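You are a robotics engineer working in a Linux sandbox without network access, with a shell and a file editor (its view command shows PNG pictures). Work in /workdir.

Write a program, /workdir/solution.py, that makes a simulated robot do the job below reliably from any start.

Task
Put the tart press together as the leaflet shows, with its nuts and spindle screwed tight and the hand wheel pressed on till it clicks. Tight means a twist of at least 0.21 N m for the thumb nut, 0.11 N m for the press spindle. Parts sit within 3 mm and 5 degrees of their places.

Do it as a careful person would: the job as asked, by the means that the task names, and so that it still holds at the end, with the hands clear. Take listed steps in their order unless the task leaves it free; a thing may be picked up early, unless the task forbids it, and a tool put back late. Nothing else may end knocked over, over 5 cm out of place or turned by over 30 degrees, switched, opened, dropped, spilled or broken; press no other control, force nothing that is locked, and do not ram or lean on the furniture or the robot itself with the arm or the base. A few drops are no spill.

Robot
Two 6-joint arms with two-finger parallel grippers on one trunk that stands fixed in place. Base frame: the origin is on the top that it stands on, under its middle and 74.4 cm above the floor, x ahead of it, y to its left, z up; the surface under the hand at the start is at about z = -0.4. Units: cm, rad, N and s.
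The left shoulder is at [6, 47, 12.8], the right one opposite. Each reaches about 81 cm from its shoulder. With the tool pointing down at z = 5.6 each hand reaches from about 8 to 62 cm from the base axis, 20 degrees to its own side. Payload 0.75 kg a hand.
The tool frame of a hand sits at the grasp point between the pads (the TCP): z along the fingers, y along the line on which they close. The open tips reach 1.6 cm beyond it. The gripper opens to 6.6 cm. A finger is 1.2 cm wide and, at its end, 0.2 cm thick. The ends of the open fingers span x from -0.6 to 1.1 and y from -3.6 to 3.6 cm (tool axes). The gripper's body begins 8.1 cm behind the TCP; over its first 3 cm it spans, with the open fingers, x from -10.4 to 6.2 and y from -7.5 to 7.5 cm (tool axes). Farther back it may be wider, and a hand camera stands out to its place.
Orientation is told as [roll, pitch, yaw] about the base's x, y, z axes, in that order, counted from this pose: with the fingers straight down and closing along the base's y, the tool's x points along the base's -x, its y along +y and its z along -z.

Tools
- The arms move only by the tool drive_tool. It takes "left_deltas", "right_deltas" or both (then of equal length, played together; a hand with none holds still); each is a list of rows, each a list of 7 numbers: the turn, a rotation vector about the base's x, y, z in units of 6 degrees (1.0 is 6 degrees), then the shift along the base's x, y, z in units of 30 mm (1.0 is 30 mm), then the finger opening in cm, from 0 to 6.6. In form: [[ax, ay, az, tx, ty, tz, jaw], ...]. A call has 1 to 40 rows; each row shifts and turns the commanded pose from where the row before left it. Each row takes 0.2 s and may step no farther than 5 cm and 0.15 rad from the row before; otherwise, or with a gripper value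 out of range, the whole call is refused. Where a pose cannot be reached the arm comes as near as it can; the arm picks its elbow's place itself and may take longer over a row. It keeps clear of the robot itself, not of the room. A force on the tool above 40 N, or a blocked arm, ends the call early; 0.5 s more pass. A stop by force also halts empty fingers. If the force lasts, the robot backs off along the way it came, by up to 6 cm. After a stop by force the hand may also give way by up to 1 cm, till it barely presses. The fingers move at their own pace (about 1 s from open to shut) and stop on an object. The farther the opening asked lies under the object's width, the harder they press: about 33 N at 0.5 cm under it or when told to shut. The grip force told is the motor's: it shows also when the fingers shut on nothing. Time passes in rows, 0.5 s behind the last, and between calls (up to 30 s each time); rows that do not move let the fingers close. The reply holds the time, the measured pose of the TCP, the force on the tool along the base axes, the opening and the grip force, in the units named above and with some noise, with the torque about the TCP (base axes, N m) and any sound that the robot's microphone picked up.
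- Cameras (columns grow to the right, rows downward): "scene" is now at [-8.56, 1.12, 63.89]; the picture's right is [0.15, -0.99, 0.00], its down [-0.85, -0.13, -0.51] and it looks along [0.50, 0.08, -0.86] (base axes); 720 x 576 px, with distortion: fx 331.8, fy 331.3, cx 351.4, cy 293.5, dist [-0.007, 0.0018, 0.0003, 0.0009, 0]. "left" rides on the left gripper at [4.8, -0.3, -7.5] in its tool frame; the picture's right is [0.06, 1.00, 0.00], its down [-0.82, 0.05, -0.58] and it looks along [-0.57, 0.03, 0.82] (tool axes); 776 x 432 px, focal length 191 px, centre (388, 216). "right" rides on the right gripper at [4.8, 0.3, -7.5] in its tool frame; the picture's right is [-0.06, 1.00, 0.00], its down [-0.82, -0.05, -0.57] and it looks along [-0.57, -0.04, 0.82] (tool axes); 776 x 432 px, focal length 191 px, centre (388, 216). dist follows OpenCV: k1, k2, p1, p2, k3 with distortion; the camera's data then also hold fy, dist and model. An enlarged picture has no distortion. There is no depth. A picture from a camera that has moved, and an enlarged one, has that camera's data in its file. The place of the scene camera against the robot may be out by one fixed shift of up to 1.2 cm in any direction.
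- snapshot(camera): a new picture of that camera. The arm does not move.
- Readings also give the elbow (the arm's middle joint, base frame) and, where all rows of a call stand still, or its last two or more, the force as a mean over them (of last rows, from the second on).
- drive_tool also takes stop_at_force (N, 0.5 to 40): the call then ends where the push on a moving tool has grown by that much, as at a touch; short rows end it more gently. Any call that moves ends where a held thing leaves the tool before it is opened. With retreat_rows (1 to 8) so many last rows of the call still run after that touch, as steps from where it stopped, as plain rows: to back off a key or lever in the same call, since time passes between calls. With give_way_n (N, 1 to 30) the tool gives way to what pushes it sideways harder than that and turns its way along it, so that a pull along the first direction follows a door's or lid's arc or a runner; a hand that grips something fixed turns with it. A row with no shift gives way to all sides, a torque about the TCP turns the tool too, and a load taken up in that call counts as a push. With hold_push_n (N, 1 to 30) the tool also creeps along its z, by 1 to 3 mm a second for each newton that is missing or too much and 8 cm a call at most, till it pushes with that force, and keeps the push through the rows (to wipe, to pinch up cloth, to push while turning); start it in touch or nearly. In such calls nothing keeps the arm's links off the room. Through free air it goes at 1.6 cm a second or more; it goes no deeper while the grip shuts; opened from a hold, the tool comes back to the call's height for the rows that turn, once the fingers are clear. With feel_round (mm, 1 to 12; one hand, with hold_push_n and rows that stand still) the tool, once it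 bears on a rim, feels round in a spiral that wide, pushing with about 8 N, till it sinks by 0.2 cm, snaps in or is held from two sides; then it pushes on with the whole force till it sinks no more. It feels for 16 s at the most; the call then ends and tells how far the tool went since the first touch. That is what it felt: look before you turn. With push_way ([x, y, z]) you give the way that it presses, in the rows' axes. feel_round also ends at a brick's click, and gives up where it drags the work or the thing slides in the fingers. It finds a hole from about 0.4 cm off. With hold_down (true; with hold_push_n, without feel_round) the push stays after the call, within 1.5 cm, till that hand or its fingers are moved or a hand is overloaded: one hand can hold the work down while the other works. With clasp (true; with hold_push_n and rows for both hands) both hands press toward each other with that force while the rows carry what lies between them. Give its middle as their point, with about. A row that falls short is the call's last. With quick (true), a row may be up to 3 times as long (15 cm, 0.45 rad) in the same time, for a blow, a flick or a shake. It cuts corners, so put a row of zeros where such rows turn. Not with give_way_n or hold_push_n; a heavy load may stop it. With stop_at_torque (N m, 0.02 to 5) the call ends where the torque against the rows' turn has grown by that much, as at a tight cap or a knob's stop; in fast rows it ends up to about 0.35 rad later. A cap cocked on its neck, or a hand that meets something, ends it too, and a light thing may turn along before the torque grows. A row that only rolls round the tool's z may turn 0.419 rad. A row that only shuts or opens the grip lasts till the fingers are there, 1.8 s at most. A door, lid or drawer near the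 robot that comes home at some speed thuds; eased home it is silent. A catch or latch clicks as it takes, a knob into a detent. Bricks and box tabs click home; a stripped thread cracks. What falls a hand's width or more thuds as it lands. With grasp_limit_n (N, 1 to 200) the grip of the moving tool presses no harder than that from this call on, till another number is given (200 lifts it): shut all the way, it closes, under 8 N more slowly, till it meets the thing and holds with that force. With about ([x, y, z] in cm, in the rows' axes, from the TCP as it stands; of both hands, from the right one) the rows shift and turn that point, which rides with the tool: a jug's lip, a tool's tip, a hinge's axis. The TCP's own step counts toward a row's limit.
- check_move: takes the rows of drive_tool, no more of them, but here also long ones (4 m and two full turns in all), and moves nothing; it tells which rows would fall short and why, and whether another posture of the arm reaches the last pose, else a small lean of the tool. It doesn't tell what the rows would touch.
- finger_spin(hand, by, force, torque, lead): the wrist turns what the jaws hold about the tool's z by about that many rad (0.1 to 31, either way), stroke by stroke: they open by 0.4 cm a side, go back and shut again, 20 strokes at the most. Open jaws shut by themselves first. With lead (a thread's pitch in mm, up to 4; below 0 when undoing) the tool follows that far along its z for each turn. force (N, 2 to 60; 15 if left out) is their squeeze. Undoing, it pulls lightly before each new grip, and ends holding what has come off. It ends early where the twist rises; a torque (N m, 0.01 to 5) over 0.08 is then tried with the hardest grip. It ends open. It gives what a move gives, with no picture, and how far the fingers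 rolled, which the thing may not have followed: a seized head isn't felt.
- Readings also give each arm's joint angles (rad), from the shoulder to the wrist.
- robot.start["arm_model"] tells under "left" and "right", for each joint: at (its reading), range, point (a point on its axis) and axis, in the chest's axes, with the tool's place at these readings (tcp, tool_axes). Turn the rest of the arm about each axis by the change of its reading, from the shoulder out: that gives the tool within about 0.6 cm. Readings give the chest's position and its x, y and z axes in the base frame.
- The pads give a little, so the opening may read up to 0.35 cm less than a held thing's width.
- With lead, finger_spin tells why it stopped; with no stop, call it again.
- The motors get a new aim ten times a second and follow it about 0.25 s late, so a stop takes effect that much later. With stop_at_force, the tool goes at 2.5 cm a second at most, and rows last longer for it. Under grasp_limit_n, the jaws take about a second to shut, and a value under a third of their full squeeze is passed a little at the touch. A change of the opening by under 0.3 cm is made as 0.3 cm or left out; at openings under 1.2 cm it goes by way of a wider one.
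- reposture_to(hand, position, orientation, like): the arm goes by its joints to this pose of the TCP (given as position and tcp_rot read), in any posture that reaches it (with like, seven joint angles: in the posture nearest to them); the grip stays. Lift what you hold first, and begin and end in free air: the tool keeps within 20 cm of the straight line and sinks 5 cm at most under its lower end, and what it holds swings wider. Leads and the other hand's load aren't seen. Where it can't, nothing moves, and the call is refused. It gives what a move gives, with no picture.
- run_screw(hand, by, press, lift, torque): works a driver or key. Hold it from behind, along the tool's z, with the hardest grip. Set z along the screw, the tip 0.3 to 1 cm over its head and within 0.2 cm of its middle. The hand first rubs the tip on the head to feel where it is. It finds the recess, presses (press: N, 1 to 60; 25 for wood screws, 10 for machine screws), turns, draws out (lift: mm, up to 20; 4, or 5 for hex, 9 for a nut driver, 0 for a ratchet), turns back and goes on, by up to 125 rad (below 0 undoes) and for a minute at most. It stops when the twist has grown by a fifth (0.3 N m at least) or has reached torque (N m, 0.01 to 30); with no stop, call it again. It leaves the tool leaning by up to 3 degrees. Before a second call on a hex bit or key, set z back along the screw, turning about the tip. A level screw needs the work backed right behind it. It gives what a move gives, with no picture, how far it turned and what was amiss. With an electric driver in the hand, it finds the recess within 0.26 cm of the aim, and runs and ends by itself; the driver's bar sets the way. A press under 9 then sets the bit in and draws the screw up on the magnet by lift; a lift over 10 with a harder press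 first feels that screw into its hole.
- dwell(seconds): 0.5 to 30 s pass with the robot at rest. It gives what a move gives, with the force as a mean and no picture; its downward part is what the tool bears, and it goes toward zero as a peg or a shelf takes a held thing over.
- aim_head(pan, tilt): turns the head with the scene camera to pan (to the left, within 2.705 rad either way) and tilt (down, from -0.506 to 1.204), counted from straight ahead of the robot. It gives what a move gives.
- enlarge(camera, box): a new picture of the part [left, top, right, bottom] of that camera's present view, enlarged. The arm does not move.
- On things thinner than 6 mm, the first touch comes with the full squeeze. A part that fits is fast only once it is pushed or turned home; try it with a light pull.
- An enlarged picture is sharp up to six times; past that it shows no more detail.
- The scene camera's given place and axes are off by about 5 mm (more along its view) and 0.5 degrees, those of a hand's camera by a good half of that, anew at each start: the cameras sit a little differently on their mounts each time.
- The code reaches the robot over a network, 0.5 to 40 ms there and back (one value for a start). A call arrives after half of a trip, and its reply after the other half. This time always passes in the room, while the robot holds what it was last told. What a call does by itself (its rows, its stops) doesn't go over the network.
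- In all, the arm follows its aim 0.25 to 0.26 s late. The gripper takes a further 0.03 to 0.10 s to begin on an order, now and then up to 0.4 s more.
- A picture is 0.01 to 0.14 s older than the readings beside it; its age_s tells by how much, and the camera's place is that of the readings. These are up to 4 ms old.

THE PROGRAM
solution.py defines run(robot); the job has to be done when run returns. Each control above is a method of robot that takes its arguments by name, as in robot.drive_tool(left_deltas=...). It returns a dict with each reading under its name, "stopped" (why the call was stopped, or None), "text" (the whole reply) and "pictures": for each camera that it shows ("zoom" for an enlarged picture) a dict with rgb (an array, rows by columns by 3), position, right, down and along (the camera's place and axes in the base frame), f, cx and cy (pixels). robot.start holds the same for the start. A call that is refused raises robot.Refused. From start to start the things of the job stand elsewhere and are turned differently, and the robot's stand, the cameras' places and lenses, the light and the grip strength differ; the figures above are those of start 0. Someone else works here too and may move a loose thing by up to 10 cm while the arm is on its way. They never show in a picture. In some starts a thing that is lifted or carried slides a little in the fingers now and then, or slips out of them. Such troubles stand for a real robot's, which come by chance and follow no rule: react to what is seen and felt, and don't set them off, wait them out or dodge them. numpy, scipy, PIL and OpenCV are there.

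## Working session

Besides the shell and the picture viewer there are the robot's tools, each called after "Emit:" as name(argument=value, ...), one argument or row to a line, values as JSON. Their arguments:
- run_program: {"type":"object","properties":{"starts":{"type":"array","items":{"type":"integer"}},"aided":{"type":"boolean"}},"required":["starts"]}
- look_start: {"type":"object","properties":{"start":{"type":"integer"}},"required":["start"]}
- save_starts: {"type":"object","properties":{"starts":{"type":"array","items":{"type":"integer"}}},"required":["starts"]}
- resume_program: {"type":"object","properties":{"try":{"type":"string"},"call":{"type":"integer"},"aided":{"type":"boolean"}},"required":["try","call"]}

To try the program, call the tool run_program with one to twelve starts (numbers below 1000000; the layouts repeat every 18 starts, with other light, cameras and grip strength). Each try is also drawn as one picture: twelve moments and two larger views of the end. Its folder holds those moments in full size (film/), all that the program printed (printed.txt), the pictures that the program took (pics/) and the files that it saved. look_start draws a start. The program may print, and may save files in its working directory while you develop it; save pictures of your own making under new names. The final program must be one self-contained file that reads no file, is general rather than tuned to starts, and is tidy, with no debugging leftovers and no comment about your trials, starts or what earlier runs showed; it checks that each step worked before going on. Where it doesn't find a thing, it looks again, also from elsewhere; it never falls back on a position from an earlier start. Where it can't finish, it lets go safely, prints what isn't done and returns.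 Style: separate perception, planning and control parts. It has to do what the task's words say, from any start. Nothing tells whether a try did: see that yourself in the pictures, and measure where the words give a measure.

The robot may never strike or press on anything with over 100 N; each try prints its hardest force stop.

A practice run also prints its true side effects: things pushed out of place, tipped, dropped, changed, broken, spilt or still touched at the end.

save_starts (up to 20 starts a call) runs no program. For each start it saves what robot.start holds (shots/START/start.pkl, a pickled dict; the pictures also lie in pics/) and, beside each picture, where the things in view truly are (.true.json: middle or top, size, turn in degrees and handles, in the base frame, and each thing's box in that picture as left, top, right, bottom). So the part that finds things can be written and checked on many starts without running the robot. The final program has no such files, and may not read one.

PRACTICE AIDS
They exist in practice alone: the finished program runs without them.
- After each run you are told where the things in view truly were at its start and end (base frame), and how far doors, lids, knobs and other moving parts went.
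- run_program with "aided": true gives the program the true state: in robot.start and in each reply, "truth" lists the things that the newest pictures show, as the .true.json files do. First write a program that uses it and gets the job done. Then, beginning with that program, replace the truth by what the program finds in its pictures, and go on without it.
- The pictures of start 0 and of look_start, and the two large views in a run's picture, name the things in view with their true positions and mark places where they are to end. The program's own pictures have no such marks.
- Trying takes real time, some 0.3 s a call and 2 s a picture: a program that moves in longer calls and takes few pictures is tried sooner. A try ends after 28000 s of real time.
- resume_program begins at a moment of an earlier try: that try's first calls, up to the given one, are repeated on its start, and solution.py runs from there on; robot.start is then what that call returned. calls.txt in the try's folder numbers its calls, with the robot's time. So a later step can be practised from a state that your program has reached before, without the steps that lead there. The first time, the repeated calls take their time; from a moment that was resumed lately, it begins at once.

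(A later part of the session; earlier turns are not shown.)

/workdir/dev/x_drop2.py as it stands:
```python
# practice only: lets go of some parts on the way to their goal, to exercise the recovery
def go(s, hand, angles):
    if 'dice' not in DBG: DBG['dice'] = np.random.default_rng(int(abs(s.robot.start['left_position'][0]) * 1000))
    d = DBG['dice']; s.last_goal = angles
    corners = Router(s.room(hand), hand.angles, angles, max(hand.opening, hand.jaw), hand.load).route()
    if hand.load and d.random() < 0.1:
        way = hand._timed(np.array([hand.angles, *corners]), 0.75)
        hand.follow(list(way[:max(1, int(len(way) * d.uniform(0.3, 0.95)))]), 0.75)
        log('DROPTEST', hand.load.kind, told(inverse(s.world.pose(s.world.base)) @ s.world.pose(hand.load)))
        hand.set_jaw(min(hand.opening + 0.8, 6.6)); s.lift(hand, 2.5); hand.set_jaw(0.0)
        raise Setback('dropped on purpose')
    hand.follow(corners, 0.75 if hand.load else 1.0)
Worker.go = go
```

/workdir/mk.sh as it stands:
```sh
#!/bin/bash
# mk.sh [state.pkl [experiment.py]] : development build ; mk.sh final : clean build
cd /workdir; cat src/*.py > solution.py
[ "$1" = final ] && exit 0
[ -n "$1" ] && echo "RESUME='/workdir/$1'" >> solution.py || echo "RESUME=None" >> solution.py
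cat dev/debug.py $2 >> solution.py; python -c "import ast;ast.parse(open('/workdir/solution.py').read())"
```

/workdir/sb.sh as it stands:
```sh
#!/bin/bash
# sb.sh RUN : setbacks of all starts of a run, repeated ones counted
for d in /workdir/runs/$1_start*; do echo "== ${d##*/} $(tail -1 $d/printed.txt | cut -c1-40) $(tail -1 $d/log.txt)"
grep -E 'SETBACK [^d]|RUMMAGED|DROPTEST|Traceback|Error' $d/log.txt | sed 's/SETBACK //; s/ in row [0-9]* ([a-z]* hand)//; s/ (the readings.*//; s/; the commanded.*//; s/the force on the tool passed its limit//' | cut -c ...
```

```bash
cd /workdir && ./mk.sh "" dev/x_drop2.py && cat dev/debug.py
```

```text
# ---- development hooks
import pickle, time, traceback, os, sys
np.set_printoptions(suppress=True, linewidth=200, precision=2)
DBG = dict(n=0, t0=time.time(), t=0, pic=0)
def log(*a):
    with open('log.txt', 'a') as f: print(f"{DBG['n']}|{DBG['t']:.0f}", *a, file=f)
class Spy:
    def __init__(s, r): s.r = r; s.start = r.start; s.Refused = r.Refused
    def __getattr__(s, name):
        def f(**k):
            DBG['n'] += 1; r = getattr(s.r, name)(**k); DBG['t'] = r.get('time_s', DBG['t'])
            odd = {a: b for a, b in r.items() if not a.startswith(('left', 'right', 'chest', 'head', 'time', 'text', 'pictures', 'truth', 'stopped', 'stops so'))}
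            if r.get('stopped') or odd and name not in ('enlarge', 'snapshot') or 'sound' in r['text'] or 'hear' in r['text']:
                log('!', name, {a: b for a, b in k.items() if 'deltas' not in a}, r.get('stopped'), odd, r['text'].split('time_s')[0][:400])
            if 'truth' in r: DBG['truth'] = r['truth']
            return r
        return f
def draw(w, pic, met):
    im = pic.rgb.copy(); back = inverse(w.camera(pic))
    cv2.drawContours(im, cv2.findContours(pic.covered, cv2.RETR_LIST, cv2.CHAIN_APPROX_SIMPLE)[0], -1, (0, 160, 255), 1)
    for t in w.known():
        e = w.shown_edges(pic, t.shape, w.pose(t), t)[0]
        if not len(e): continue
        px = pic.pixels(carried(back @ w.pose(t), e[:, :3]))
        for p, k in zip(px, e[:, 9]): cv2.circle(im, tuple(np.rint(p * 8).astype(int)), 5, (255, 0, 255) if k == 1 else (0, 255, 255), -1, cv2.LINE_AA, 3)
        if t in met:
            for c, k in (((0, 0, 0), 3), ((255, 255, 255), 1)): cv2.putText(im, f'{t.kind} {met[t]:.2f}', (int(px[:, 0].min()), max(12, int(px[:, 1].min()) - 3)), 0, .42, c, k)
    os.makedirs('ov', exist_ok=True); cv2.imwrite(f"ov/{DBG['n']:04d}.jpg", im[..., ::-1])
def wrap(cls, name, before=None, after=None):
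    old = getattr(cls, name)
    def new(self, *a, **k):
        c = before(self, *a, **k) if before else None
        r = old(self, *a, **k)
        if after: after(self, r, c, *a, **k)
        return r
    setattr(cls, name, new)
U = np.array([10, 10, 10, 57.3, 57.3, 57.3])
def f1(v): return '[' + ' '.join(f'{x:.1f}' for x in v) + ']'
def told(T): return f1(np.r_[T[:3, 3] * 10, np.degrees(np.arcsin(T[:2, 2])), np.degrees(yaw_of(T))])
wrap(Worker, 'picture', after=lambda s, r, c, *a, **k: DBG.update(last=r))
def after_look(s, r, c, hand, focus=(), *a, **k):
    draw(s.world, DBG['last'], r); w = s.world
    log('  look', 'tool', f1(twist_between(c[0], hand.tool) * U), f"base {r.get(w.base, 0):.2f}", f1((twist_between(c[1], w.pose(w.base)) * U)[[0, 1, 5]]), *[f"{t.kind} {r.get(t, 0):.2f} {f1(twist_between(p, t.local) * U)}" for t, p in zip(focus, c[2])])
wrap(Worker, 'look', lambda s, hand, focus=(), *a, **k: (hand.tool, s.world.pose(s.world.base), [t.local for t in focus]), after_look)
def after_detect(s, r, c, view, *a, **k):
    pic = view.picture
    draw(s.world, pic, {}); log('detect', pic.camera, 'missing', [t.kind for t in s.world.things if not t.known], 'new', *[f'{t.kind}{f1(s.world.pose(t)[:2, 3])}{t.score:.2f}' for t in s.world.known() if t not in c])
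wrap(Worker, 'detect', lambda s, *a, **k: s.world.known(), after_detect)
wrap(Worker, 'calibrate', after=lambda s, r, c, h: log('calibrated', h.name, np.degrees(s.world.mean[s.world.slots['offsets', h.name]]), s.world.mean[s.world.slots['mount', h.name]] * U, s.world.doubt(h.name) * U))
wrap(Worker, 'descend', lambda s, *a: DBG['n'], lambda s, r, c, h, t, p, z, *a: log('  desc', DBG['n'] - c, f'to {z:.2f} got {r:.2f}', f1((h.miss(t, p) * U)[[0, 1, 3, 4, 5]]), f1(h.reply[h.name + '_ft_force'])))
wrap(Fitter, 'grip', lambda s, t, c, *a: log('take', t.kind, c.hand, f'cost {c.cost:.1f}', told(c.tool), f1(s.room(s.hands[c.hand]).solve(c.tool))), lambda s, r, c, t, *a: log('  took', f'{r.opening:.2f}', r.reply[r.name + '_grip_force']))
wrap(Fitter, 'release', lambda s, h, *a: h.load, lambda s, r, c, *a: log('put', c.kind, c.holder and 'on ' + getattr(c.holder, 'kind', 'hand'), told(c.local)))
def rec(s, r, c, control, **k):
    with open('rec.pkl', 'ab') as f: pickle.dump(dict(n=DBG['n'], hand=s.name, control=control, by=sys._getframe(3).f_code.co_name, aim=s.aim.copy(), q=s.angles.copy(), tool=s.tool, load=s.load and s.load.kind, r={a: b for a, b in r.items() if a not in ('pictures', 'truth')}, k=k), f)
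wrap(Hand, 'call', after=rec)
wrap(World, 'forget', lambda s, t: log('FORGET', t.kind, told(s.pose(t))))
_si = Setback.__init__
def _sinit(s, *a): _si(s, *a); log('SETBACK', *a)
Setback.__init__ = _sinit
def save(s, *a, **k):
    w = s.world; ix = lambda h: w.things.index(h) if isinstance(h, Thing) else h
    os.makedirs('st', exist_ok=True); log('STEP', *[getattr(x, 'kind', x) for x in a])
    pickle.dump(dict(n=DBG['n'], start=s.robot.start if not os.path.exists('st/first.pkl') else None, mean=w.mean, cov=w.covariance, angles=w.angles, openings=w.openings, things=[(ix(t.holder), t.local, t.known, t.place) for t in w.things], terrain=(w.heights, w.bare), hands={n: (h.aim, h.jaw) for n, h in s.hands.items()}, done=getattr(s, 'done', None)), open(f"st/{DBG['n']}.pkl", 'wb'))
    if not os.path.exists('st/first.pkl'): os.link(f"st/{DBG['n']}.pkl", 'st/first.pkl')
def restore(robot, path):
    d = pickle.load(open(path, 'rb')); robot.start = pickle.load(open(os.path.dirname(path) + '/first.pkl', 'rb'))['start']; s = Fitter(robot); w = s.world
    w.mean, w.covariance, w.angles, w.openings, (w.heights, w.bare), DBG['n'] = d['mean'], d['cov'], d['angles'], d['openings'], d['terrain'], d['n']
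    if d['done'] is not None: s.done = d['done']
    for t, (h, t.local, t.known, t.place) in zip(w.things, d['things']): t.holder = w.things[h] if isinstance(h, int) else h
    for n, h in s.hands.items(): h.aim, h.jaw = d['hands'][n]
    return s
wrap(Fitter, 'accomplish', lambda s, st, x: s.is_done(st, x) or save(s, st, x))
wrap(Fitter, 'recover', after=lambda s, *a: save(s, 'recovered'))
wrap(Fitter, 'tighten', lambda s, *a: DBG['n'], lambda s, r, c, h, t, *a: log('tighten', r, DBG['n'] - c, h.twist, told(t.local), f'lean {np.degrees(angle_between(-h.tool[:3, 2], UP)):.0f}', f1(h.angles)))
wrap(Worker, 'rummage', lambda s, t, *a, **k: t.score, lambda s, r, c, t, *a, **k: t.score > c and log('RUMMAGED', t.kind, told(t.local), t.score))
wrap(Fitter, 'steady', lambda s, *a: DBG['n'], lambda s, r, c, *a: DBG['n'] - c > 1 and log('  steady', DBG['n'] - c))
wrap(Fitter, 'press', after=lambda s, r, c, t, *a: log('pressed', told(t.local)))
def print(*a, **k):
    if k or not str(a[0]).startswith('Setback'): __import__('builtins').print(*a, **k)
wrap(Fitter, 'assemble', after=lambda s, *a: save(s))
_run = run
def run(robot):
    try:
        if RESUME: (globals().get('experiment') or Fitter.assemble)(restore(Spy(robot), RESUME))
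        else: _run(Spy(robot))
    except Exception: log(traceback.format_exc()[-900:]); print('EXC')
    log('END real', round(time.time() - DBG['t0']), 'cpu', round(time.process_time()), 'MB', __import__('resource').getrusage(0).ru_maxrss // 1000)
```

Emit:
run_program(
  starts=[72,73,75,77,84,85,86,88,80,83],
)

```text
start 72: the program ran to its end; ended at 1796 s after 1356 calls; force stops 0; side effects: none; picture: runs/047_start72/film.png
truly, at the start (base frame, cm): tart press base middle [39.3, 13.4, 7.9], turned -93.0 degrees; centring peg middle [48.9, 22.4, 0.4], turned 146.0 degrees; cup die middle [25.4, -15.6, 0.8], turned 173.0 degrees; fluted tart tin middle [47.6, -21.2, 0.6], turned -179.0 degrees; pillar spring middle [50.8, -14.0, 3.0], turned 16.0 degrees; guide bush middle [20.6, 16.3, 0.6], turned 64.0 degrees; shell punch middle [34.9, -15.5, 2.3], turned -53.0 degrees; centring peg middle [41.4, -6.4, 0.4], turned -138.0 degrees; cup die middle [25.7, 6.0, 0.8], turned 112.0 degrees; fluted tart tin middle [49.2, -1.5, 0.6], turned 118.0 degrees; pillar spring middle [27.5, -22.5, 3.0], turned 85.0 degrees; guide bush middle [17.6, 7.3, 0.6], turned 20.0 degrees; shell punch middle [9.9, -28.0, 2.3], turned 97.0 degrees; punch plate middle [16.9, 26.2, 0.1], turned 160.0 degrees; pressure bar middle [47.8, 37.3, 0.1], turned 132.0 degrees; press bridge middle [38.1, 40.4, 0.7], turned -89.0 degrees
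truly, at the end (base frame, cm): tart press base middle [39.3, 13.3, 7.9], turned -93.0 degrees; cup die middle [39.6, 17.0, 3.6], turned -156.0 degrees; fluted tart tin middle [39.6, 16.9, 4.6], turned -101.0 degrees; pillar spring middle [38.8, 3.6, 5.2], turned 126.0 degrees; guide bush middle [39.9, 23.0, 9.8], turned 94.0 degrees; shell punch middle [39.2, 9.6, 9.1], turned 39.0 degrees; cup die middle [39.2, 9.6, 3.6], turned -132.0 degrees; fluted tart tin middle [39.1, 9.6, 4.6], turned 108.0 degrees; pillar spring middle [39.9, 23.1, 5.2], turned 156.0 degrees; guide bush middle [38.8, 3.6, 9.8], turned 45.0 degrees; shell punch middle [39.6, 17.0, 9.1], turned 132.0 degrees; punch plate middle [39.3, 13.3, 9.3], turned 87.0 degrees; pressure bar middle [39.4, 13.3, 11.5], turned 87.0 degrees; press bridge middle [39.4, 13.3, 14.7], turned -93.0 degrees; thumb nut middle [39.8, 23.0, 15.9], turned 41.0 degrees; thumb nut middle [38.8, 3.7, 15.9], turned -124.0 degrees
The press is put together.

start 73: the program ran to its end; ended at 1796 s after 1359 calls; force stops 0; side effects: none; picture: runs/047_start73/film.png
truly, at the start (base frame, cm): tart press base middle [36.1, 3.9, 7.9], turned -90.0 degrees; centring peg middle [12.5, 20.2, 0.4], turned 163.0 degrees; cup die middle [24.3, 2.7, 0.8], turned 35.0 degrees; fluted tart tin middle [43.1, -24.2, 0.6], turned -92.0 degrees; pillar spring middle [35.4, -40.9, 3.0], turned 13.0 degrees; guide bush middle [25.8, -5.5, 0.6], turned -164.0 degrees; shell punch middle [40.6, -16.3, 2.3], turned 92.0 degrees; centring peg middle [34.1, -11.9, 0.4], turned -98.0 degrees; cup die middle [8.5, -14.7, 0.8], turned -36.0 degrees; fluted tart tin middle [22.5, -30.0, 0.6], turned -3.0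 degrees; pillar spring middle [15.7, -34.6, 3.0], turned -153.0 degrees; guide bush middle [10.9, -2.8, 0.6], turned -75.0 degrees; shell punch middle [55.0, -29.4, 2.3], turned -62.0 degrees; punch plate middle [21.8, 38.2, 0.1], turned -87.0 degrees; pressure bar middle [41.2, 23.6, 0.1], turned 165.0 degrees; press bridge middle [30.3, 37.4, 0.7], turned -82.0 degrees
truly, at the end (base frame, cm): tart press base middle [36.1, 3.9, 7.9], turned -90.0 degrees; cup die middle [36.1, 0.2, 3.6], turned 154.0 degrees; fluted tart tin middle [36.0, 0.2, 4.6], turned 148.0 degrees; pillar spring middle [36.1, -5.7, 5.2], turned 55.0 degrees; guide bush middle [36.1, -5.8, 9.9], turned -143.0 degrees; shell punch middle [36.1, 0.2, 9.2], turned 99.0 degrees; cup die middle [36.1, 7.7, 3.6], turned -161.0 degrees; fluted tart tin middle [36.2, 7.7, 4.6], turned -88.0 degrees; pillar spring middle [36.0, 13.7, 5.2], turned 74.0 degrees; guide bush middle [36.1, 13.6, 9.9], turned -71.0 degrees; shell punch middle [36.1, 7.6, 9.2], turned 56.0 degrees; punch plate middle [36.1, 3.9, 9.3], turned 90.0 degrees; pressure bar middle [36.1, 4.0, 11.5], turned 90.0 degrees; press bridge middle [36.1, 4.0, 14.7], turned -90.0 degrees; thumb nut middle [36.1, -5.8, 15.9], turned -33.0 degrees; thumb nut middle [36.0, 13.6, 15.9], turned 122.0 degrees
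The press is put together.

start 75: the program ran to its end; ended at 2187 s after 1621 calls; force stops 0; side effects: none; picture: runs/047_start75/film.png
truly, at the start (base frame, cm): tart press base middle [31.3, 6.0, 8.3], turned 77.0 degrees; centring peg middle [49.0, 14.1, 0.9], turned -60.0 degrees; cup die middle [35.9, -22.2, 1.3], turned -64.0 degrees; fluted tart tin middle [9.8, -5.0, 1.0], turned -82.0 degrees; pillar spring middle [42.7, -12.6, 3.5], turned -103.0 degrees; guide bush middle [49.0, -2.0, 1.1], turned 138.0 degrees; shell punch middle [26.6, -19.4, 2.7], turned 26.0 degrees; centring peg middle [17.8, 12.3, 0.9], turned -4.0 degrees; cup die middle [48.1, -32.4, 1.3], turned 86.0 degrees; fluted tart tin middle [12.4, -24.0, 1.0], turned -125.0 degrees; pillar spring middle [24.0, -11.1, 3.5], turned 6.0 degrees; guide bush middle [13.8, 12.6, 1.1], turned 89.0 degrees; shell punch middle [55.8, -20.8, 2.7], turned 144.0 degrees; punch plate middle [24.8, 37.2, 0.6], turned 73.0 degrees; pressure bar middle [56.7, 40.8, 0.6], turned -13.0 degrees; press bridge middle [5.7, 19.4, 1.2], turned -93.0 degrees
truly, at the end (base frame, cm): tart press base middle [31.3, 5.9, 8.3], turned 77.0 degrees; cup die middle [30.5, 2.2, 4.1], turned -21.0 degrees; fluted tart tin middle [30.5, 2.2, 5.0], turned -89.0 degrees; pillar spring middle [33.4, 15.5, 5.7], turned -27.0 degrees; guide bush middle [29.2, -3.5, 10.3], turned 167.0 degrees; shell punch middle [30.5, 2.4, 9.6], turned 95.0 degrees; cup die middle [32.2, 9.5, 4.1], turned 113.0 degrees; fluted tart tin middle [32.1, 9.5, 5.0], turned 21.0 degrees; pillar spring middle [29.1, -3.5, 5.7], turned 5.0 degrees; guide bush middle [33.5, 15.4, 10.3], turned -152.0 degrees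; shell punch middle [32.1, 9.6, 9.6], turned -130.0 degrees; punch plate middle [31.3, 6.0, 9.8], turned 77.0 degrees; pressure bar middle [31.3, 6.0, 12.0], turned -103.0 degrees; press bridge middle [31.4, 5.9, 15.2], turned -103.0 degrees; thumb nut middle [29.2, -3.5, 16.4], turned -151.0 degrees; thumb nut middle [33.5, 15.4, 16.4], turned -1.0 degrees
The press is put together.

start 77: the program ran to its end; ended at 1693 s after 1278 calls; force stops 0; side effects: none; picture: runs/047_start77/film.png
truly, at the start (base frame, cm): tart press base middle [35.2, 4.9, 8.1], turned -84.0 degrees; centring peg middle [22.9, 10.5, 0.6], turned -125.0 degrees; cup die middle [16.1, 4.2, 1.0], turned 98.0 degrees; fluted tart tin middle [21.4, -22.3, 0.8], turned 76.0 degrees; pillar spring middle [14.3, -23.2, 3.2], turned -143.0 degrees; guide bush middle [48.7, 8.1, 0.8], turned 39.0 degrees; shell punch middle [16.2, -10.1, 2.5], turned 145.0 degrees; centring peg middle [8.5, 8.9, 0.6], turned 71.0 degrees; cup die middle [30.4, -29.7, 1.0], turned 119.0 degrees; fluted tart tin middle [55.1, -25.6, 0.8], turned 4.0 degrees; pillar spring middle [31.9, -17.3, 3.2], turned 72.0 degrees; guide bush middle [41.2, -17.1, 0.8], turned -179.0 degrees; shell punch middle [47.0, -1.4, 2.5], turned -3.0 degrees; punch plate middle [21.3, 32.1, 0.3], turned -119.0 degrees; pressure bar middle [52.1, 39.1, 0.3], turned -134.0 degrees; press bridge middle [33.3, 42.6, 0.9], turned -91.0 degrees
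truly, at the end (base frame, cm): tart press base middle [35.2, 4.9, 8.1], turned -84.0 degrees; cup die middle [35.7, 1.2, 3.8], turned -127.0 degrees; fluted tart tin middle [35.7, 1.1, 4.8], turned 84.0 degrees; pillar spring middle [34.2, 14.6, 5.4], turned -110.0 degrees; guide bush middle [34.2, 14.5, 10.1], turned 28.0 degrees; shell punch middle [35.0, 8.5, 9.4], turned 158.0 degrees; cup die middle [34.9, 8.6, 3.8], turned 50.0 degrees; fluted tart tin middle [34.8, 8.6, 4.8], turned 49.0 degrees; pillar spring middle [36.3, -4.7, 5.4], turned 82.0 degrees; guide bush middle [36.3, -4.8, 10.1], turned -167.0 degrees; shell punch middle [35.7, 1.2, 9.4], turned -14.0 degrees; punch plate middle [35.3, 4.9, 9.5], turned -84.0 degrees; pressure bar middle [35.3, 4.9, 11.7], turned 96.0 degrees; press bridge middle [35.2, 4.9, 14.9], turned -84.0 degrees; thumb nut middle [34.2, 14.5, 16.1], turned -112.0 degrees; thumb nut middle [36.2, -4.8, 16.1], turned 6.0 degrees
The press is put together.

start 84: the program ran to its end; ended at 1843 s after 1390 calls; force stops 0; side effects: none; picture: runs/047_start84/film.png
truly, at the start (base frame, cm): tart press base middle [36.7, 9.1, 7.9], turned -88.0 degrees; centring peg middle [45.5, 33.4, 0.5], turned 96.0 degrees; cup die middle [24.2, -8.4, 0.9], turned -85.0 degrees; fluted tart tin middle [33.7, -10.5, 0.6], turned 105.0 degrees; pillar spring middle [26.2, -21.9, 3.1], turned 77.0 degrees; guide bush middle [23.1, 4.4, 0.7], turned 119.0 degrees; shell punch middle [47.8, -26.5, 2.3], turned 87.0 degrees; centring peg middle [46.1, 1.4, 0.5], turned 87.0 degrees; cup die middle [9.4, -17.3, 0.9], turned 73.0 degrees; fluted tart tin middle [45.6, -18.0, 0.6], turned -133.0 degrees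; pillar spring middle [37.6, -31.6, 3.1], turned 41.0 degrees; guide bush middle [8.2, 2.1, 0.7], turned 24.0 degrees; shell punch middle [19.0, -38.1, 2.3], turned -174.0 degrees; punch plate middle [17.3, 28.7, 0.2], turned -11.0 degrees; pressure bar middle [35.0, 29.1, 0.2], turned -86.0 degrees; press bridge middle [26.6, 55.4, 0.8], turned -11.0 degrees
truly, at the end (base frame, cm): tart press base middle [36.7, 9.1, 7.9], turned -88.0 degrees; cup die middle [36.9, 5.3, 3.7], turned -59.0 degrees; fluted tart tin middle [36.9, 5.3, 4.6], turned 130.0 degrees; pillar spring middle [37.1, -0.7, 5.3], turned -14.0 degrees; guide bush middle [37.1, -0.6, 9.9], turned 103.0 degrees; shell punch middle [36.9, 5.3, 9.2], turned 131.0 degrees; cup die middle [36.5, 12.7, 3.7], turned -145.0 degrees; fluted tart tin middle [36.5, 12.8, 4.6], turned -79.0 degrees; pillar spring middle [36.4, 18.8, 5.3], turned -16.0 degrees; guide bush middle [36.4, 18.7, 9.9], turned 33.0 degrees; shell punch middle [36.7, 12.7, 9.2], turned -123.0 degrees; punch plate middle [36.8, 9.1, 9.4], turned -88.0 degrees; pressure bar middle [36.9, 8.9, 11.6], turned 92.0 degrees; press bridge middle [36.7, 9.1, 14.8], turned -88.0 degrees; thumb nut middle [37.1, -0.6, 16.0], turned 72.0 degrees; thumb nut middle [36.3, 18.8, 16.0], turned -23.0 degrees
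The press is put together.

start 85: the program ran to its end; ended at 1836 s after 1390 calls; force stops 0; side effects: none; picture: runs/047_start85/film.png
truly, at the start (base frame, cm): tart press base middle [39.1, 21.2, 7.5], turned -94.0 degrees; centring peg middle [48.0, 15.1, 0.0], turned -74.0 degrees; cup die middle [7.9, -10.3, 0.4], turned 159.0 degrees; fluted tart tin middle [33.1, 1.9, 0.2], turned -88.0 degrees; pillar spring middle [24.9, -16.4, 2.6], turned -90.0 degrees; guide bush middle [37.3, -8.3, 0.2], turned 158.0 degrees; shell punch middle [51.1, 25.4, 1.9], turned -167.0 degrees; centring peg middle [28.1, 11.7, 0.0], turned -112.0 degrees; cup die middle [17.3, 11.3, 0.4], turned -1.0 degrees; fluted tart tin middle [23.6, 18.8, 0.2], turned 72.0 degrees; pillar spring middle [29.5, -6.9, 2.6], turned -23.0 degrees; guide bush middle [29.5, 30.0, 0.2], turned -147.0 degrees; shell punch middle [46.7, -5.0, 1.9], turned -15.0 degrees; punch plate middle [21.2, 62.0, -0.3], turned -12.0 degrees; pressure bar middle [61.1, 54.7, -0.3], turned -95.0 degrees; press bridge middle [39.2, 51.5, 0.3], turned -94.0 degrees
truly, at the end (base frame, cm): tart press base middle [39.1, 21.2, 7.5], turned -94.0 degrees; cup die middle [39.4, 24.8, 3.2], turned -76.0 degrees; fluted tart tin middle [39.3, 24.8, 4.2], turned -85.0 degrees; pillar spring middle [39.9, 30.9, 4.8], turned -22.0 degrees; guide bush middle [38.4, 11.5, 9.5], turned 172.0 degrees; shell punch middle [38.8, 17.5, 8.8], turned 158.0 degrees; cup die middle [38.9, 17.5, 3.2], turned 114.0 degrees; fluted tart tin middle [38.9, 17.6, 4.2], turned 66.0 degrees; pillar spring middle [38.4, 11.6, 4.8], turned 37.0 degrees; guide bush middle [39.8, 30.9, 9.5], turned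 -131.0 degrees; shell punch middle [39.3, 24.9, 8.8], turned 56.0 degrees; punch plate middle [39.0, 21.2, 8.9], turned -94.0 degrees; pressure bar middle [39.1, 21.1, 11.1], turned -94.0 degrees; press bridge middle [39.1, 21.2, 14.3], turned 86.0 degrees; thumb nut middle [38.4, 11.6, 15.5], turned 17.0 degrees; thumb nut middle [39.8, 30.9, 15.5], turned -134.0 degrees
The press is put together.

start 86: the program ran to its end; ended at 1493 s after 694 calls; force stops 0; side effects: none; picture: runs/047_start86/film.png
truly, at the start (base frame, cm): tart press base middle [33.1, 13.0, 7.5], turned -92.0 degrees; centring peg middle [16.3, 27.9, 0.0], turned 170.0 degrees; cup die middle [23.9, -13.8, 0.4], turned -146.0 degrees; fluted tart tin middle [60.3, -17.0, 0.2], turned -55.0 degrees; pillar spring middle [26.1, -6.1, 2.6], turned 71.0 degrees; guide bush middle [19.4, 13.3, 0.2], turned 103.0 degrees; shell punch middle [11.2, -2.1, 1.9], turned -80.0 degrees; centring peg middle [23.1, 17.7, 0.0], turned -83.0 degrees; cup die middle [23.1, -30.4, 0.4], turned -76.0 degrees; fluted tart tin middle [40.4, -7.6, 0.2], turned -13.0 degrees; pillar spring middle [17.8, -3.8, 2.6], turned 152.0 degrees; guide bush middle [31.8, -14.6, 0.2], turned -121.0 degrees; shell punch middle [44.9, 3.5, 1.9], turned 175.0 degrees; punch plate middle [21.2, 51.3, -0.3], turned 94.0 degrees; pressure bar middle [38.9, 33.2, -0.3], turned 96.0 degrees; press bridge middle [31.7, 43.6, 0.3], turned -90.0 degrees
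truly, at the end (base frame, cm): tart press base middle [33.1, 13.0, 7.5], turned -92.0 degrees; cup die middle [33.0, 9.2, 3.2], turned -124.0 degrees; fluted tart tin middle [33.2, 16.6, 4.2], turned 132.0 degrees; pillar spring middle [32.8, 3.3, 4.8], turned 91.0 degrees; guide bush middle [19.4, 13.3, 0.2], turned 103.0 degrees; shell punch middle [11.2, -2.1, 1.9], turned -80.0 degrees; centring peg middle [33.0, 9.2, 2.2], turned 27.0 degrees; cup die middle [33.2, 16.6, 3.2], turned -32.0 degrees; fluted tart tin middle [42.9, -12.0, 0.2], turned 76.0 degrees; pillar spring middle [33.5, 22.7, 4.8], turned -175.0 degrees; guide bush middle [31.8, -14.6, 0.2], turned -121.0 degrees; shell punch middle [44.9, 3.5, 1.9], turned 175.0 degrees; punch plate middle [25.3, 15.5, 1.3], turned 71.0 degrees; pressure bar middle [38.9, 33.2, -0.3], turned 96.0 degrees; press bridge middle [31.7, 43.6, 0.3], turned -90.0 degrees; thumb nut middle [46.6, 37.3, -0.1], turned -89.0 degrees
Not fitted: plate, bush, bush, punch, punch, bar, bridge, nut, nut, spindle, wheel.

start 88: the program ran to its end; ended at 1838 s after 946 calls; force stops 0; side effects: none; picture: runs/047_start88/film.png
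truly, at the start (base frame, cm): tart press base middle [35.8, 11.4, 7.5], turned -88.0 degrees; centring peg middle [46.1, 14.5, 0.0], turned 61.0 degrees; cup die middle [65.1, -16.1, 0.4], turned -144.0 degrees; fluted tart tin middle [58.1, -27.0, 0.2], turned 102.0 degrees; pillar spring middle [17.9, 6.9, 2.6], turned 48.0 degrees; guide bush middle [26.5, 1.5, 0.2], turned 65.0 degrees; shell punch middle [35.9, -8.7, 1.9], turned 54.0 degrees; centring peg middle [47.0, 22.0, 0.0], turned -139.0 degrees; cup die middle [16.0, -34.7, 0.4], turned 177.0 degrees; fluted tart tin middle [43.9, -6.4, 0.2], turned 3.0 degrees; pillar spring middle [24.3, -15.5, 2.6], turned 119.0 degrees; guide bush middle [24.7, -21.5, 0.2], turned 110.0 degrees; shell punch middle [16.7, -24.3, 1.9], turned 176.0 degrees; punch plate middle [11.5, 15.1, -0.3], turned 173.0 degrees; pressure bar middle [10.7, 29.4, -0.3], turned -89.0 degrees; press bridge middle [25.8, 44.8, 0.3], turned 75.0 degrees
truly, at the end (base frame, cm): tart press base middle [35.8, 11.4, 7.5], turned -88.0 degrees; cup die middle [36.0, 7.6, 3.2], turned 16.0 degrees; fluted tart tin middle [35.7, 15.0, 4.2], turned 177.0 degrees; pillar spring middle [36.1, 1.7, 4.8], turned 139.0 degrees; guide bush middle [28.1, 1.1, 0.4], turned 53.0 degrees; shell punch middle [37.3, -8.9, 1.9], turned 52.0 degrees; cup die middle [35.8, 15.0, 3.2], turned -173.0 degrees; fluted tart tin middle [35.9, 7.6, 4.2], turned 44.0 degrees; pillar spring middle [35.5, 21.0, 4.8], turned -174.0 degrees; guide bush middle [24.7, -21.5, 0.2], turned 110.0 degrees; shell punch middle [16.7, -24.3, 1.9], turned 176.0 degrees; punch plate middle [17.9, 8.9, 0.8], turned 143.0 degrees; pressure bar middle [10.7, 29.4, -0.3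], turned -89.0 degrees; press bridge middle [25.9, 44.8, 0.3], turned 75.0 degrees; thumb nut middle [42.6, 27.8, -0.1], turned -33.0 degrees; thumb nut middle [56.0, 43.9, -0.1], turned 46.0 degrees
Not fitted: plate, bush, bush, punch, punch, bar, bridge, nut, nut, spindle, wheel.

start 80: the program ran to its end; ended at 1800 s after 1328 calls; force stops 0; side effects: none; picture: runs/047_start80/film.png
truly, at the start (base frame, cm): tart press base middle [39.3, 8.0, 7.6], turned -172.0 degrees; centring peg middle [38.9, 19.6, 0.2], turned 41.0 degrees; cup die middle [30.9, -23.2, 0.6], turned -34.0 degrees; fluted tart tin middle [34.4, -7.2, 0.3], turned -103.0 degrees; pillar spring middle [18.8, -13.9, 2.8], turned 120.0 degrees; guide bush middle [45.7, 23.2, 0.4], turned 152.0 degrees; shell punch middle [40.8, -21.9, 2.0], turned -177.0 degrees; centring peg middle [23.4, -12.4, 0.2], turned -75.0 degrees; cup die middle [44.3, -6.3, 0.6], turned -96.0 degrees; fluted tart tin middle [28.8, -37.6, 0.3], turned -57.0 degrees; pillar spring middle [10.0, -16.2, 2.8], turned -114.0 degrees; guide bush middle [18.7, -1.7, 0.4], turned 11.0 degrees; shell punch middle [19.1, -34.4, 2.0], turned -111.0 degrees; punch plate middle [24.6, 34.1, -0.1], turned -86.0 degrees; pressure bar middle [10.7, 15.6, -0.1], turned -52.0 degrees; press bridge middle [34.4, 39.7, 0.5], turned -96.0 degrees
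truly, at the end (base frame, cm): tart press base middle [39.3, 8.0, 7.6], turned -172.0 degrees; cup die middle [43.1, 8.4, 3.4], turned -58.0 degrees; fluted tart tin middle [35.6, 7.4, 4.3], turned -168.0 degrees; pillar spring middle [29.7, 6.6, 5.0], turned 143.0 degrees; guide bush middle [49.0, 9.4, 9.6], turned 84.0 degrees; shell punch middle [35.7, 7.5, 8.9], turned -26.0 degrees; cup die middle [35.7, 7.3, 3.4], turned -151.0 degrees; fluted tart tin middle [43.0, 8.4, 4.3], turned 48.0 degrees; guide bush middle [29.8, 6.6, 9.6], turned 79.0 degrees; shell punch middle [43.0, 8.5, 8.9], turned -51.0 degrees; punch plate middle [39.4, 8.0, 9.1], turned -172.0 degrees; pressure bar middle [39.4, 7.9, 11.3], turned 8.0 degrees; press bridge middle [39.3, 8.0, 14.5], turned -172.0 degrees; thumb nut middle [29.7, 6.6, 15.7], turned -169.0 degrees; thumb nut middle [48.9, 9.4, 15.7], turned 15.0 degrees; press spindle middle [39.3, 8.0, 15.5], turned 48.0 degrees
The press is put together.

start 83: the program ran to its end; ended at 1924 s after 1438 calls; force stops 0; side effects: none; picture: runs/047_start83/film.png
truly, at the start (base frame, cm): tart press base middle [38.6, 2.4, 7.8], turned -95.0 degrees; centring peg middle [45.6, 34.3, 0.4], turned -10.0 degrees; cup die middle [14.5, -24.3, 0.8], turned -73.0 degrees; fluted tart tin middle [24.2, -29.7, 0.5], turned 126.0 degrees; pillar spring middle [38.2, -39.9, 3.0], turned 135.0 degrees; guide bush middle [35.0, -14.3, 0.6], turned -4.0 degrees; shell punch middle [47.1, -18.3, 2.2], turned 56.0 degrees; centring peg middle [26.1, -9.7, 0.4], turned -166.0 degrees; cup die middle [9.9, -11.5, 0.8], turned 51.0 degrees; fluted tart tin middle [24.0, 3.2, 0.5], turned 160.0 degrees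; pillar spring middle [30.9, -21.4, 3.0], turned 65.0 degrees; guide bush middle [25.5, 10.7, 0.6], turned 67.0 degrees; shell punch middle [35.3, -30.1, 2.2], turned -87.0 degrees; punch plate middle [12.4, 24.4, 0.1], turned -139.0 degrees; pressure bar middle [50.8, 17.3, 0.1], turned 108.0 degrees; press bridge middle [37.5, 31.1, 0.7], turned -95.0 degrees
truly, at the end (base frame, cm): tart press base middle [38.7, 2.4, 7.8], turned -95.0 degrees; cup die middle [39.0, 6.1, 3.6], turned 20.0 degrees; fluted tart tin middle [39.0, 6.1, 4.5], turned -66.0 degrees; pillar spring middle [39.5, 12.1, 5.2], turned -119.0 degrees; guide bush middle [37.8, -7.3, 9.8], turned -54.0 degrees; shell punch middle [38.3, -1.3, 9.1], turned 75.0 degrees; cup die middle [38.4, -1.2, 3.6], turned 98.0 degrees; fluted tart tin middle [38.4, -1.2, 4.5], turned 176.0 degrees; pillar spring middle [37.9, -7.3, 5.2], turned 73.0 degrees; guide bush middle [39.4, 12.1, 9.8], turned 22.0 degrees; shell punch middle [38.9, 6.1, 9.1], turned -21.0 degrees; punch plate middle [38.6, 2.4, 9.3], turned 85.0 degrees; pressure bar middle [38.6, 2.4, 11.5], turned 86.0 degrees; press bridge middle [38.6, 2.5, 14.7], turned 85.0 degrees; thumb nut middle [37.9, -7.3, 15.9], turned -163.0 degrees; thumb nut middle [39.4, 12.1, 15.9], turned 93.0 degrees
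The press is put together.
```

```bash
cd /workdir && ./sb.sh 047
```

```text
== 047_start72 The press is put together. 1356|1796 END real 3497 cpu 185 MB 352
  319|440 DROPTEST tin [37.4 -2.5 100.8 -0.1 0.3 -14.2] 
  332|454 RUMMAGED tin [36.1 -0.9 40.2 -0.1 0.3 -86.9] 0.8504059369108901 
  653|886 the right arm was stopped: the held thing left the tool 
== 047_start73 The press is put together. 1359|1796 END real 3029 cpu 171 MB 376
  344|469 DROPTEST spring [-282.3 163.5 71.6 -0.4 0.0 -84.3] 
  668|894 DROPTEST punch [-18.1 130.6 92.6 0.2 -0.1 -19.8] 
  691|931 the left arm was stopped: the held thing left the tool 
== 047_start75 The press is put together. 1621|2187 END real 3681 cpu 219 MB 352
  151|204 DROPTEST die [5.6 -7.4 198.0 -24.9 -3.2 -79.3] 
  268|374 DROPTEST die [-163.0 -189.6 107.3 1.7 -7.1 -27.0] 
  353|502 DROPTEST die [-29.8 87.0 99.3 -0.3 -0.0 -96.8] 
  378|537 DROPTEST die [-8.1 64.9 112.6 -1.1 -0.5 -114.7] 
  766|1057 DROPTEST bush [45.3 113.8 102.6 -0.4 -0.4 -67.4] 
  791|1103 DROPTEST bush [54.9 112.9 154.5 18.2 36.4 -129.4] 
  867|1198 the punch isn't where it was 
  1373|1844 DROPTEST spindle [175.6 -71.4 140.6 0.2 -0.8 -3.6] 
== 047_start77 The press is put together. 1278|1693 END real 3170 cpu 147 MB 375
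  33|69 the peg isn't where it was 
  867|1143 DROPTEST nut [173.5 -50.5 199.3 0.8 0.5 -96.1] 
== 047_start80 The press is put together. 1328|1800 END real 3622 cpu 240 MB 354
  188|256 DROPTEST die [-215.5 -29.3 52.3 0.2 0.5 20.6] 
  616|842 DROPTEST punch [-179.0 -61.0 47.9 -0.0 0.4 22.3] 
  1092|1459 DROPTEST spindle [109.9 282.6 67.4 36.4 28.2 -26.0] 
  1117|1503 DROPTEST spindle [81.2 336.9 77.1 0.2 -0.3 72.0] 
  1130|1516 RUMMAGED spindle [-1.2 -0.5 4.5 -0.0 0.3 178.3] 0.7424210300978664 
== 047_start83 The press is put together. 1438|1924 END real 3376 cpu 194 MB 379
  286|404 DROPTEST tin [-88.6 65.5 193.0 16.3 -8.9 30.2] 
  1057|1412 DROPTEST spindle [80.9 216.6 59.0 63.9 26.1 -63.8] 
  1083|1449 DROPTEST spindle [234.3 -1.5 127.1 27.6 24.3 -74.4] 
  1096|1462 the left arm has no room x3
  1161|1551 the spindle doesn't go home 
  1390|1864 the left arm was stopped: the held thing left the tool 
== 047_start84 The press is put together. 1390|1843 END real 3427 cpu 180 MB 348
  101|162 DROPTEST peg [80.7 -29.7 113.9 -0.3 -0.2 -115.1] 
  114|175 the left arm has no room x2
  126|192 the right arm has no room 
  133|203 RUMMAGED peg [81.9 -20.0 24.5 -0.2 0.0 -92.6] 0.686731790328881 
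  332|465 DROPTEST tin [-94.4 205.8 95.0 0.2 -0.1 -63.5] 
  451|628 the left arm was stopped: the held thing left the tool 
== 047_start85 The press is put together. 1390|1836 END real 3486 cpu 201 MB 356
  268|346 DROPTEST spring [-98.8 -0.3 193.8 0.1 -0.1 -63.0] 
  280|358 RUMMAGED spring [-97.5 -2.2 21.8 -0.4 1.0 -85.9] 0.8938879383875991 
  1075|1372 DROPTEST spindle [26.0 -6.5 186.1 0.0 0.1 -117.4] 
  1087|1384 RUMMAGED spindle [12.1 19.0 167.5 8.2 -14.8 29.3] 0.6183203842303389 
  1090|1397 the spindle isn't where it was x4
  1097|1404 RUMMAGED spindle [12.6 18.3 167.5 7.7 -14.1 29.0] 0.625454981875668 
== 047_start86 Not fitted: plate, bush, bush, punch, pu 694|1493 END real 2164 cpu 708 MB 387
  415|552 the plate can't be made out in the fingers 
  418|560 the left arm was stopped: the held thing left the tool 
  428|568 the plate offers no grasp x6
  434|568 the left arm has no room x22
  465|709 the right arm has no room x9
  498|817 no plate is to be seen x6
== 047_start88 Not fitted: plate, bush, bush, punch, pu 946|1838 END real 2437 cpu 746 MB 360
  98|141 DROPTEST peg [38.5 -1.6 76.7 0.1 0.1 -82.4] 
  111|154 the peg offers no grasp 
  240|319 DROPTEST die [-188.5 73.6 160.0 4.0 18.3 39.4] 
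  593|814 DROPTEST plate [-12.2 179.1 133.8 -0.1 -0.4 51.0] 
  606|827 the left arm has no room x26
  626|878 the plate isn't where it was x2
  671|985 the plate offers no grasp x2
  713|1127 no plate is to be seen x9
```

```bash
cd /workdir && awk -F'|' '$1>=170 && $1<=440' runs/047_start86/log.txt | cut -c1-200 | grep -n -E 'STEP|tin|SETBACK|FORGET|plate|!' | head -80
```

```text
4:174|226 STEP die 3.7
28:238|312 STEP tin -3.7
29:238|312 take tin left cost 2.6 [401.1 -75.3 29.9 12.4 -20.2 122.0] [-1.0 0.9 0.9 -0.0 0.9 -0.0]
30:240|319   look tool [0.2 0.5 0.2 -0.1 0.0 0.0] base 0.00 [-0.0 -0.0 -0.0] tin 0.95 [0.3 -0.1 0.0 0.0 0.0 0.0]
33:249|329   look tool [0.1 -0.1 -0.1 0.0 0.0 0.0] base 0.00 [-0.0 0.0 0.0] tin 0.96 [0.3 -0.4 0.7 0.3 -0.1 -0.0]
34:251|335   look tool [0.1 0.1 -0.0 0.1 -0.0 -0.0] base 0.86 [-0.1 0.1 0.0] tin 0.95 [0.1 -0.1 0.1 -0.3 0.2 -0.0]
36:257|340   look tool [0.3 0.1 -0.2 0.0 0.1 -0.0] base 0.87 [-0.0 -0.0 0.0] tin 0.95 [-0.1 0.1 -0.0 0.2 0.2 -0.0]
39:263|346   look tool [-0.0 -0.2 -0.1 0.0 -0.0 -0.0] base 0.89 [0.0 0.2 0.0] tin 0.96 [-0.1 -0.2 0.6 -0.1 -0.1 0.0]
40:263|346 put tin on base [-38.1 -0.5 40.8 0.1 0.1 -78.2]
41:263|346 STEP tin 3.7
42:263|346 take tin right cost 2.2 [598.0 -169.7 29.3 33.8 -11.0 161.1] [0.7 0.8 1.1 -0.7 1.0 1.3]
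43:266|360   look tool [2.4 0.2 0.9 -0.0 0.4 -0.4] base 0.00 [-0.2 0.0 -0.0] tin 0.96 [-3.6 1.2 0.0 0.0 0.0 0.0]
46:275|370   look tool [1.2 0.4 -0.0 -0.1 0.2 -0.2] base 0.00 [-0.1 0.0 -0.0] tin 0.96 [-0.4 0.2 -0.3 0.4 1.4 -0.0]
47:277|379   look tool [0.2 -1.7 0.3 0.1 -0.1 -0.6] base 0.00 [0.1 -0.1 0.0] tin 0.96 [0.3 -0.1 -0.1 -0.2 -0.4 0.0]
50:291|393   look tool [1.2 0.1 -0.6 0.1 0.0 -0.0] base 0.00 [-0.9 -0.8 -0.0] tin 0.95 [1.7 -1.4 0.0 -0.0 0.0 -0.0]
51:291|393 put tin None [178.6 51.7 0.0 -0.0 0.0 170.5]
52:291|393 take tin left cost 0.9 [179.3 49.3 29.7 0.0 -0.0 107.3] [-1.3 0.4 1.7 -0.0 1.0 -0.1]
53:294|405   look tool [-0.0 0.1 0.4 0.1 -0.1 0.0] base 0.87 [0.0 -0.0 -0.1] tin 0.95 [-0.5 0.3 0.0 0.0 0.0 0.0]
56:303|415   look tool [0.0 0.2 -0.1 0.2 -0.0 0.0] base 0.86 [-0.0 0.0 0.1] tin 0.95 [0.1 0.2 0.1 -0.1 -0.4 0.0]
57:305|419   look tool [0.1 -0.1 0.1 -0.1 0.1 -0.0] base 0.84 [-0.0 -0.1 -0.0] tin 0.96 [0.0 0.1 -0.1 0.3 0.2 -0.0]
59:311|424   look tool [-0.1 0.2 -0.2 -0.0 -0.0 -0.1] base 0.87 [-0.0 0.0 -0.0] tin 0.96 [-0.1 0.1 -0.1 0.7 0.3 -0.0]
62:319|432   look tool [0.0 -0.2 0.2 -0.0 0.0 -0.0] base 0.85 [0.1 0.0 -0.0] tin 0.96 [-0.2 -0.4 -0.3 0.6 0.2 0.0]
63:319|432 put tin on base [36.4 -0.1 39.9 0.6 0.3 102.3]
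64:319|432 STEP spring -9.7
77:360|483 STEP spring 9.7
90:400|531 STEP plate 0
91:400|531 take plate left cost 4.9 [207.6 573.1 20.2 1.1 -18.0 93.6] [0.9 -0.1 2.6 -0.3 0.9 2.5]
92:402|536   look tool [1.2 0.3 -0.7 0.1 -0.1 -0.1] base 0.81 [-0.2 -0.1 -0.0] plate 0.86 [-0.6 -0.1 0.0 0.0 0.0 -0.1]
95:412|547   look tool [0.4 -0.4 -0.2 -0.0 -0.0 0.0] base 0.79 [-0.1 -0.1 0.0] plate 0.86 [0.2 -0.1 0.6 -0.5 -0.1 0.2]
96:414|552   look tool [0.7 0.2 -0.6 -0.1 0.0 0.0] base 0.52 [0.0 0.0 0.0] plate 0.40 [0.0 -0.0 0.0 -0.0 -0.0 0.0]
97:415|552   look tool [-0.0 -0.0 -0.1 -0.0 0.0 -0.0] base 0.53 [-0.0 0.0 0.0] plate 0.38 [-0.0 0.0 -0.0 0.0 -0.0 -0.0]
98:415|552 SETBACK the plate can't be made out in the fingers
99:417|558 STEP recovered
100:418|560 ! drive_tool {} stopped in row 6 (left hand): the held thing left the tool; the commanded pose is now the measured one {} 
101:418|560 SETBACK the left arm was stopped in row 6 (left hand): the held thing left the tool; the commanded pose is now the measured one
102:419|562 FORGET plate [235.2 90.6 178.3 1.3 -3.5 99.4]
103:421|565 STEP recovered
104:428|568 detect scene missing [] new plate[25.9 15.5]0.62
106:428|568 FORGET plate [258.6 154.5 0.0 0.0 0.0 71.4]
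107:428|568 SETBACK the plate offers no grasp
108:428|568 STEP recovered
109:434|568 detect scene missing ['plate'] new
110:434|568 detect scene missing ['plate'] new
111:434|568 SETBACK the left arm has no room
113:437|622 detect left missing ['plate'] new
114:437|622 SETBACK the left arm has no room
116:440|629 detect left missing ['plate'] new
```

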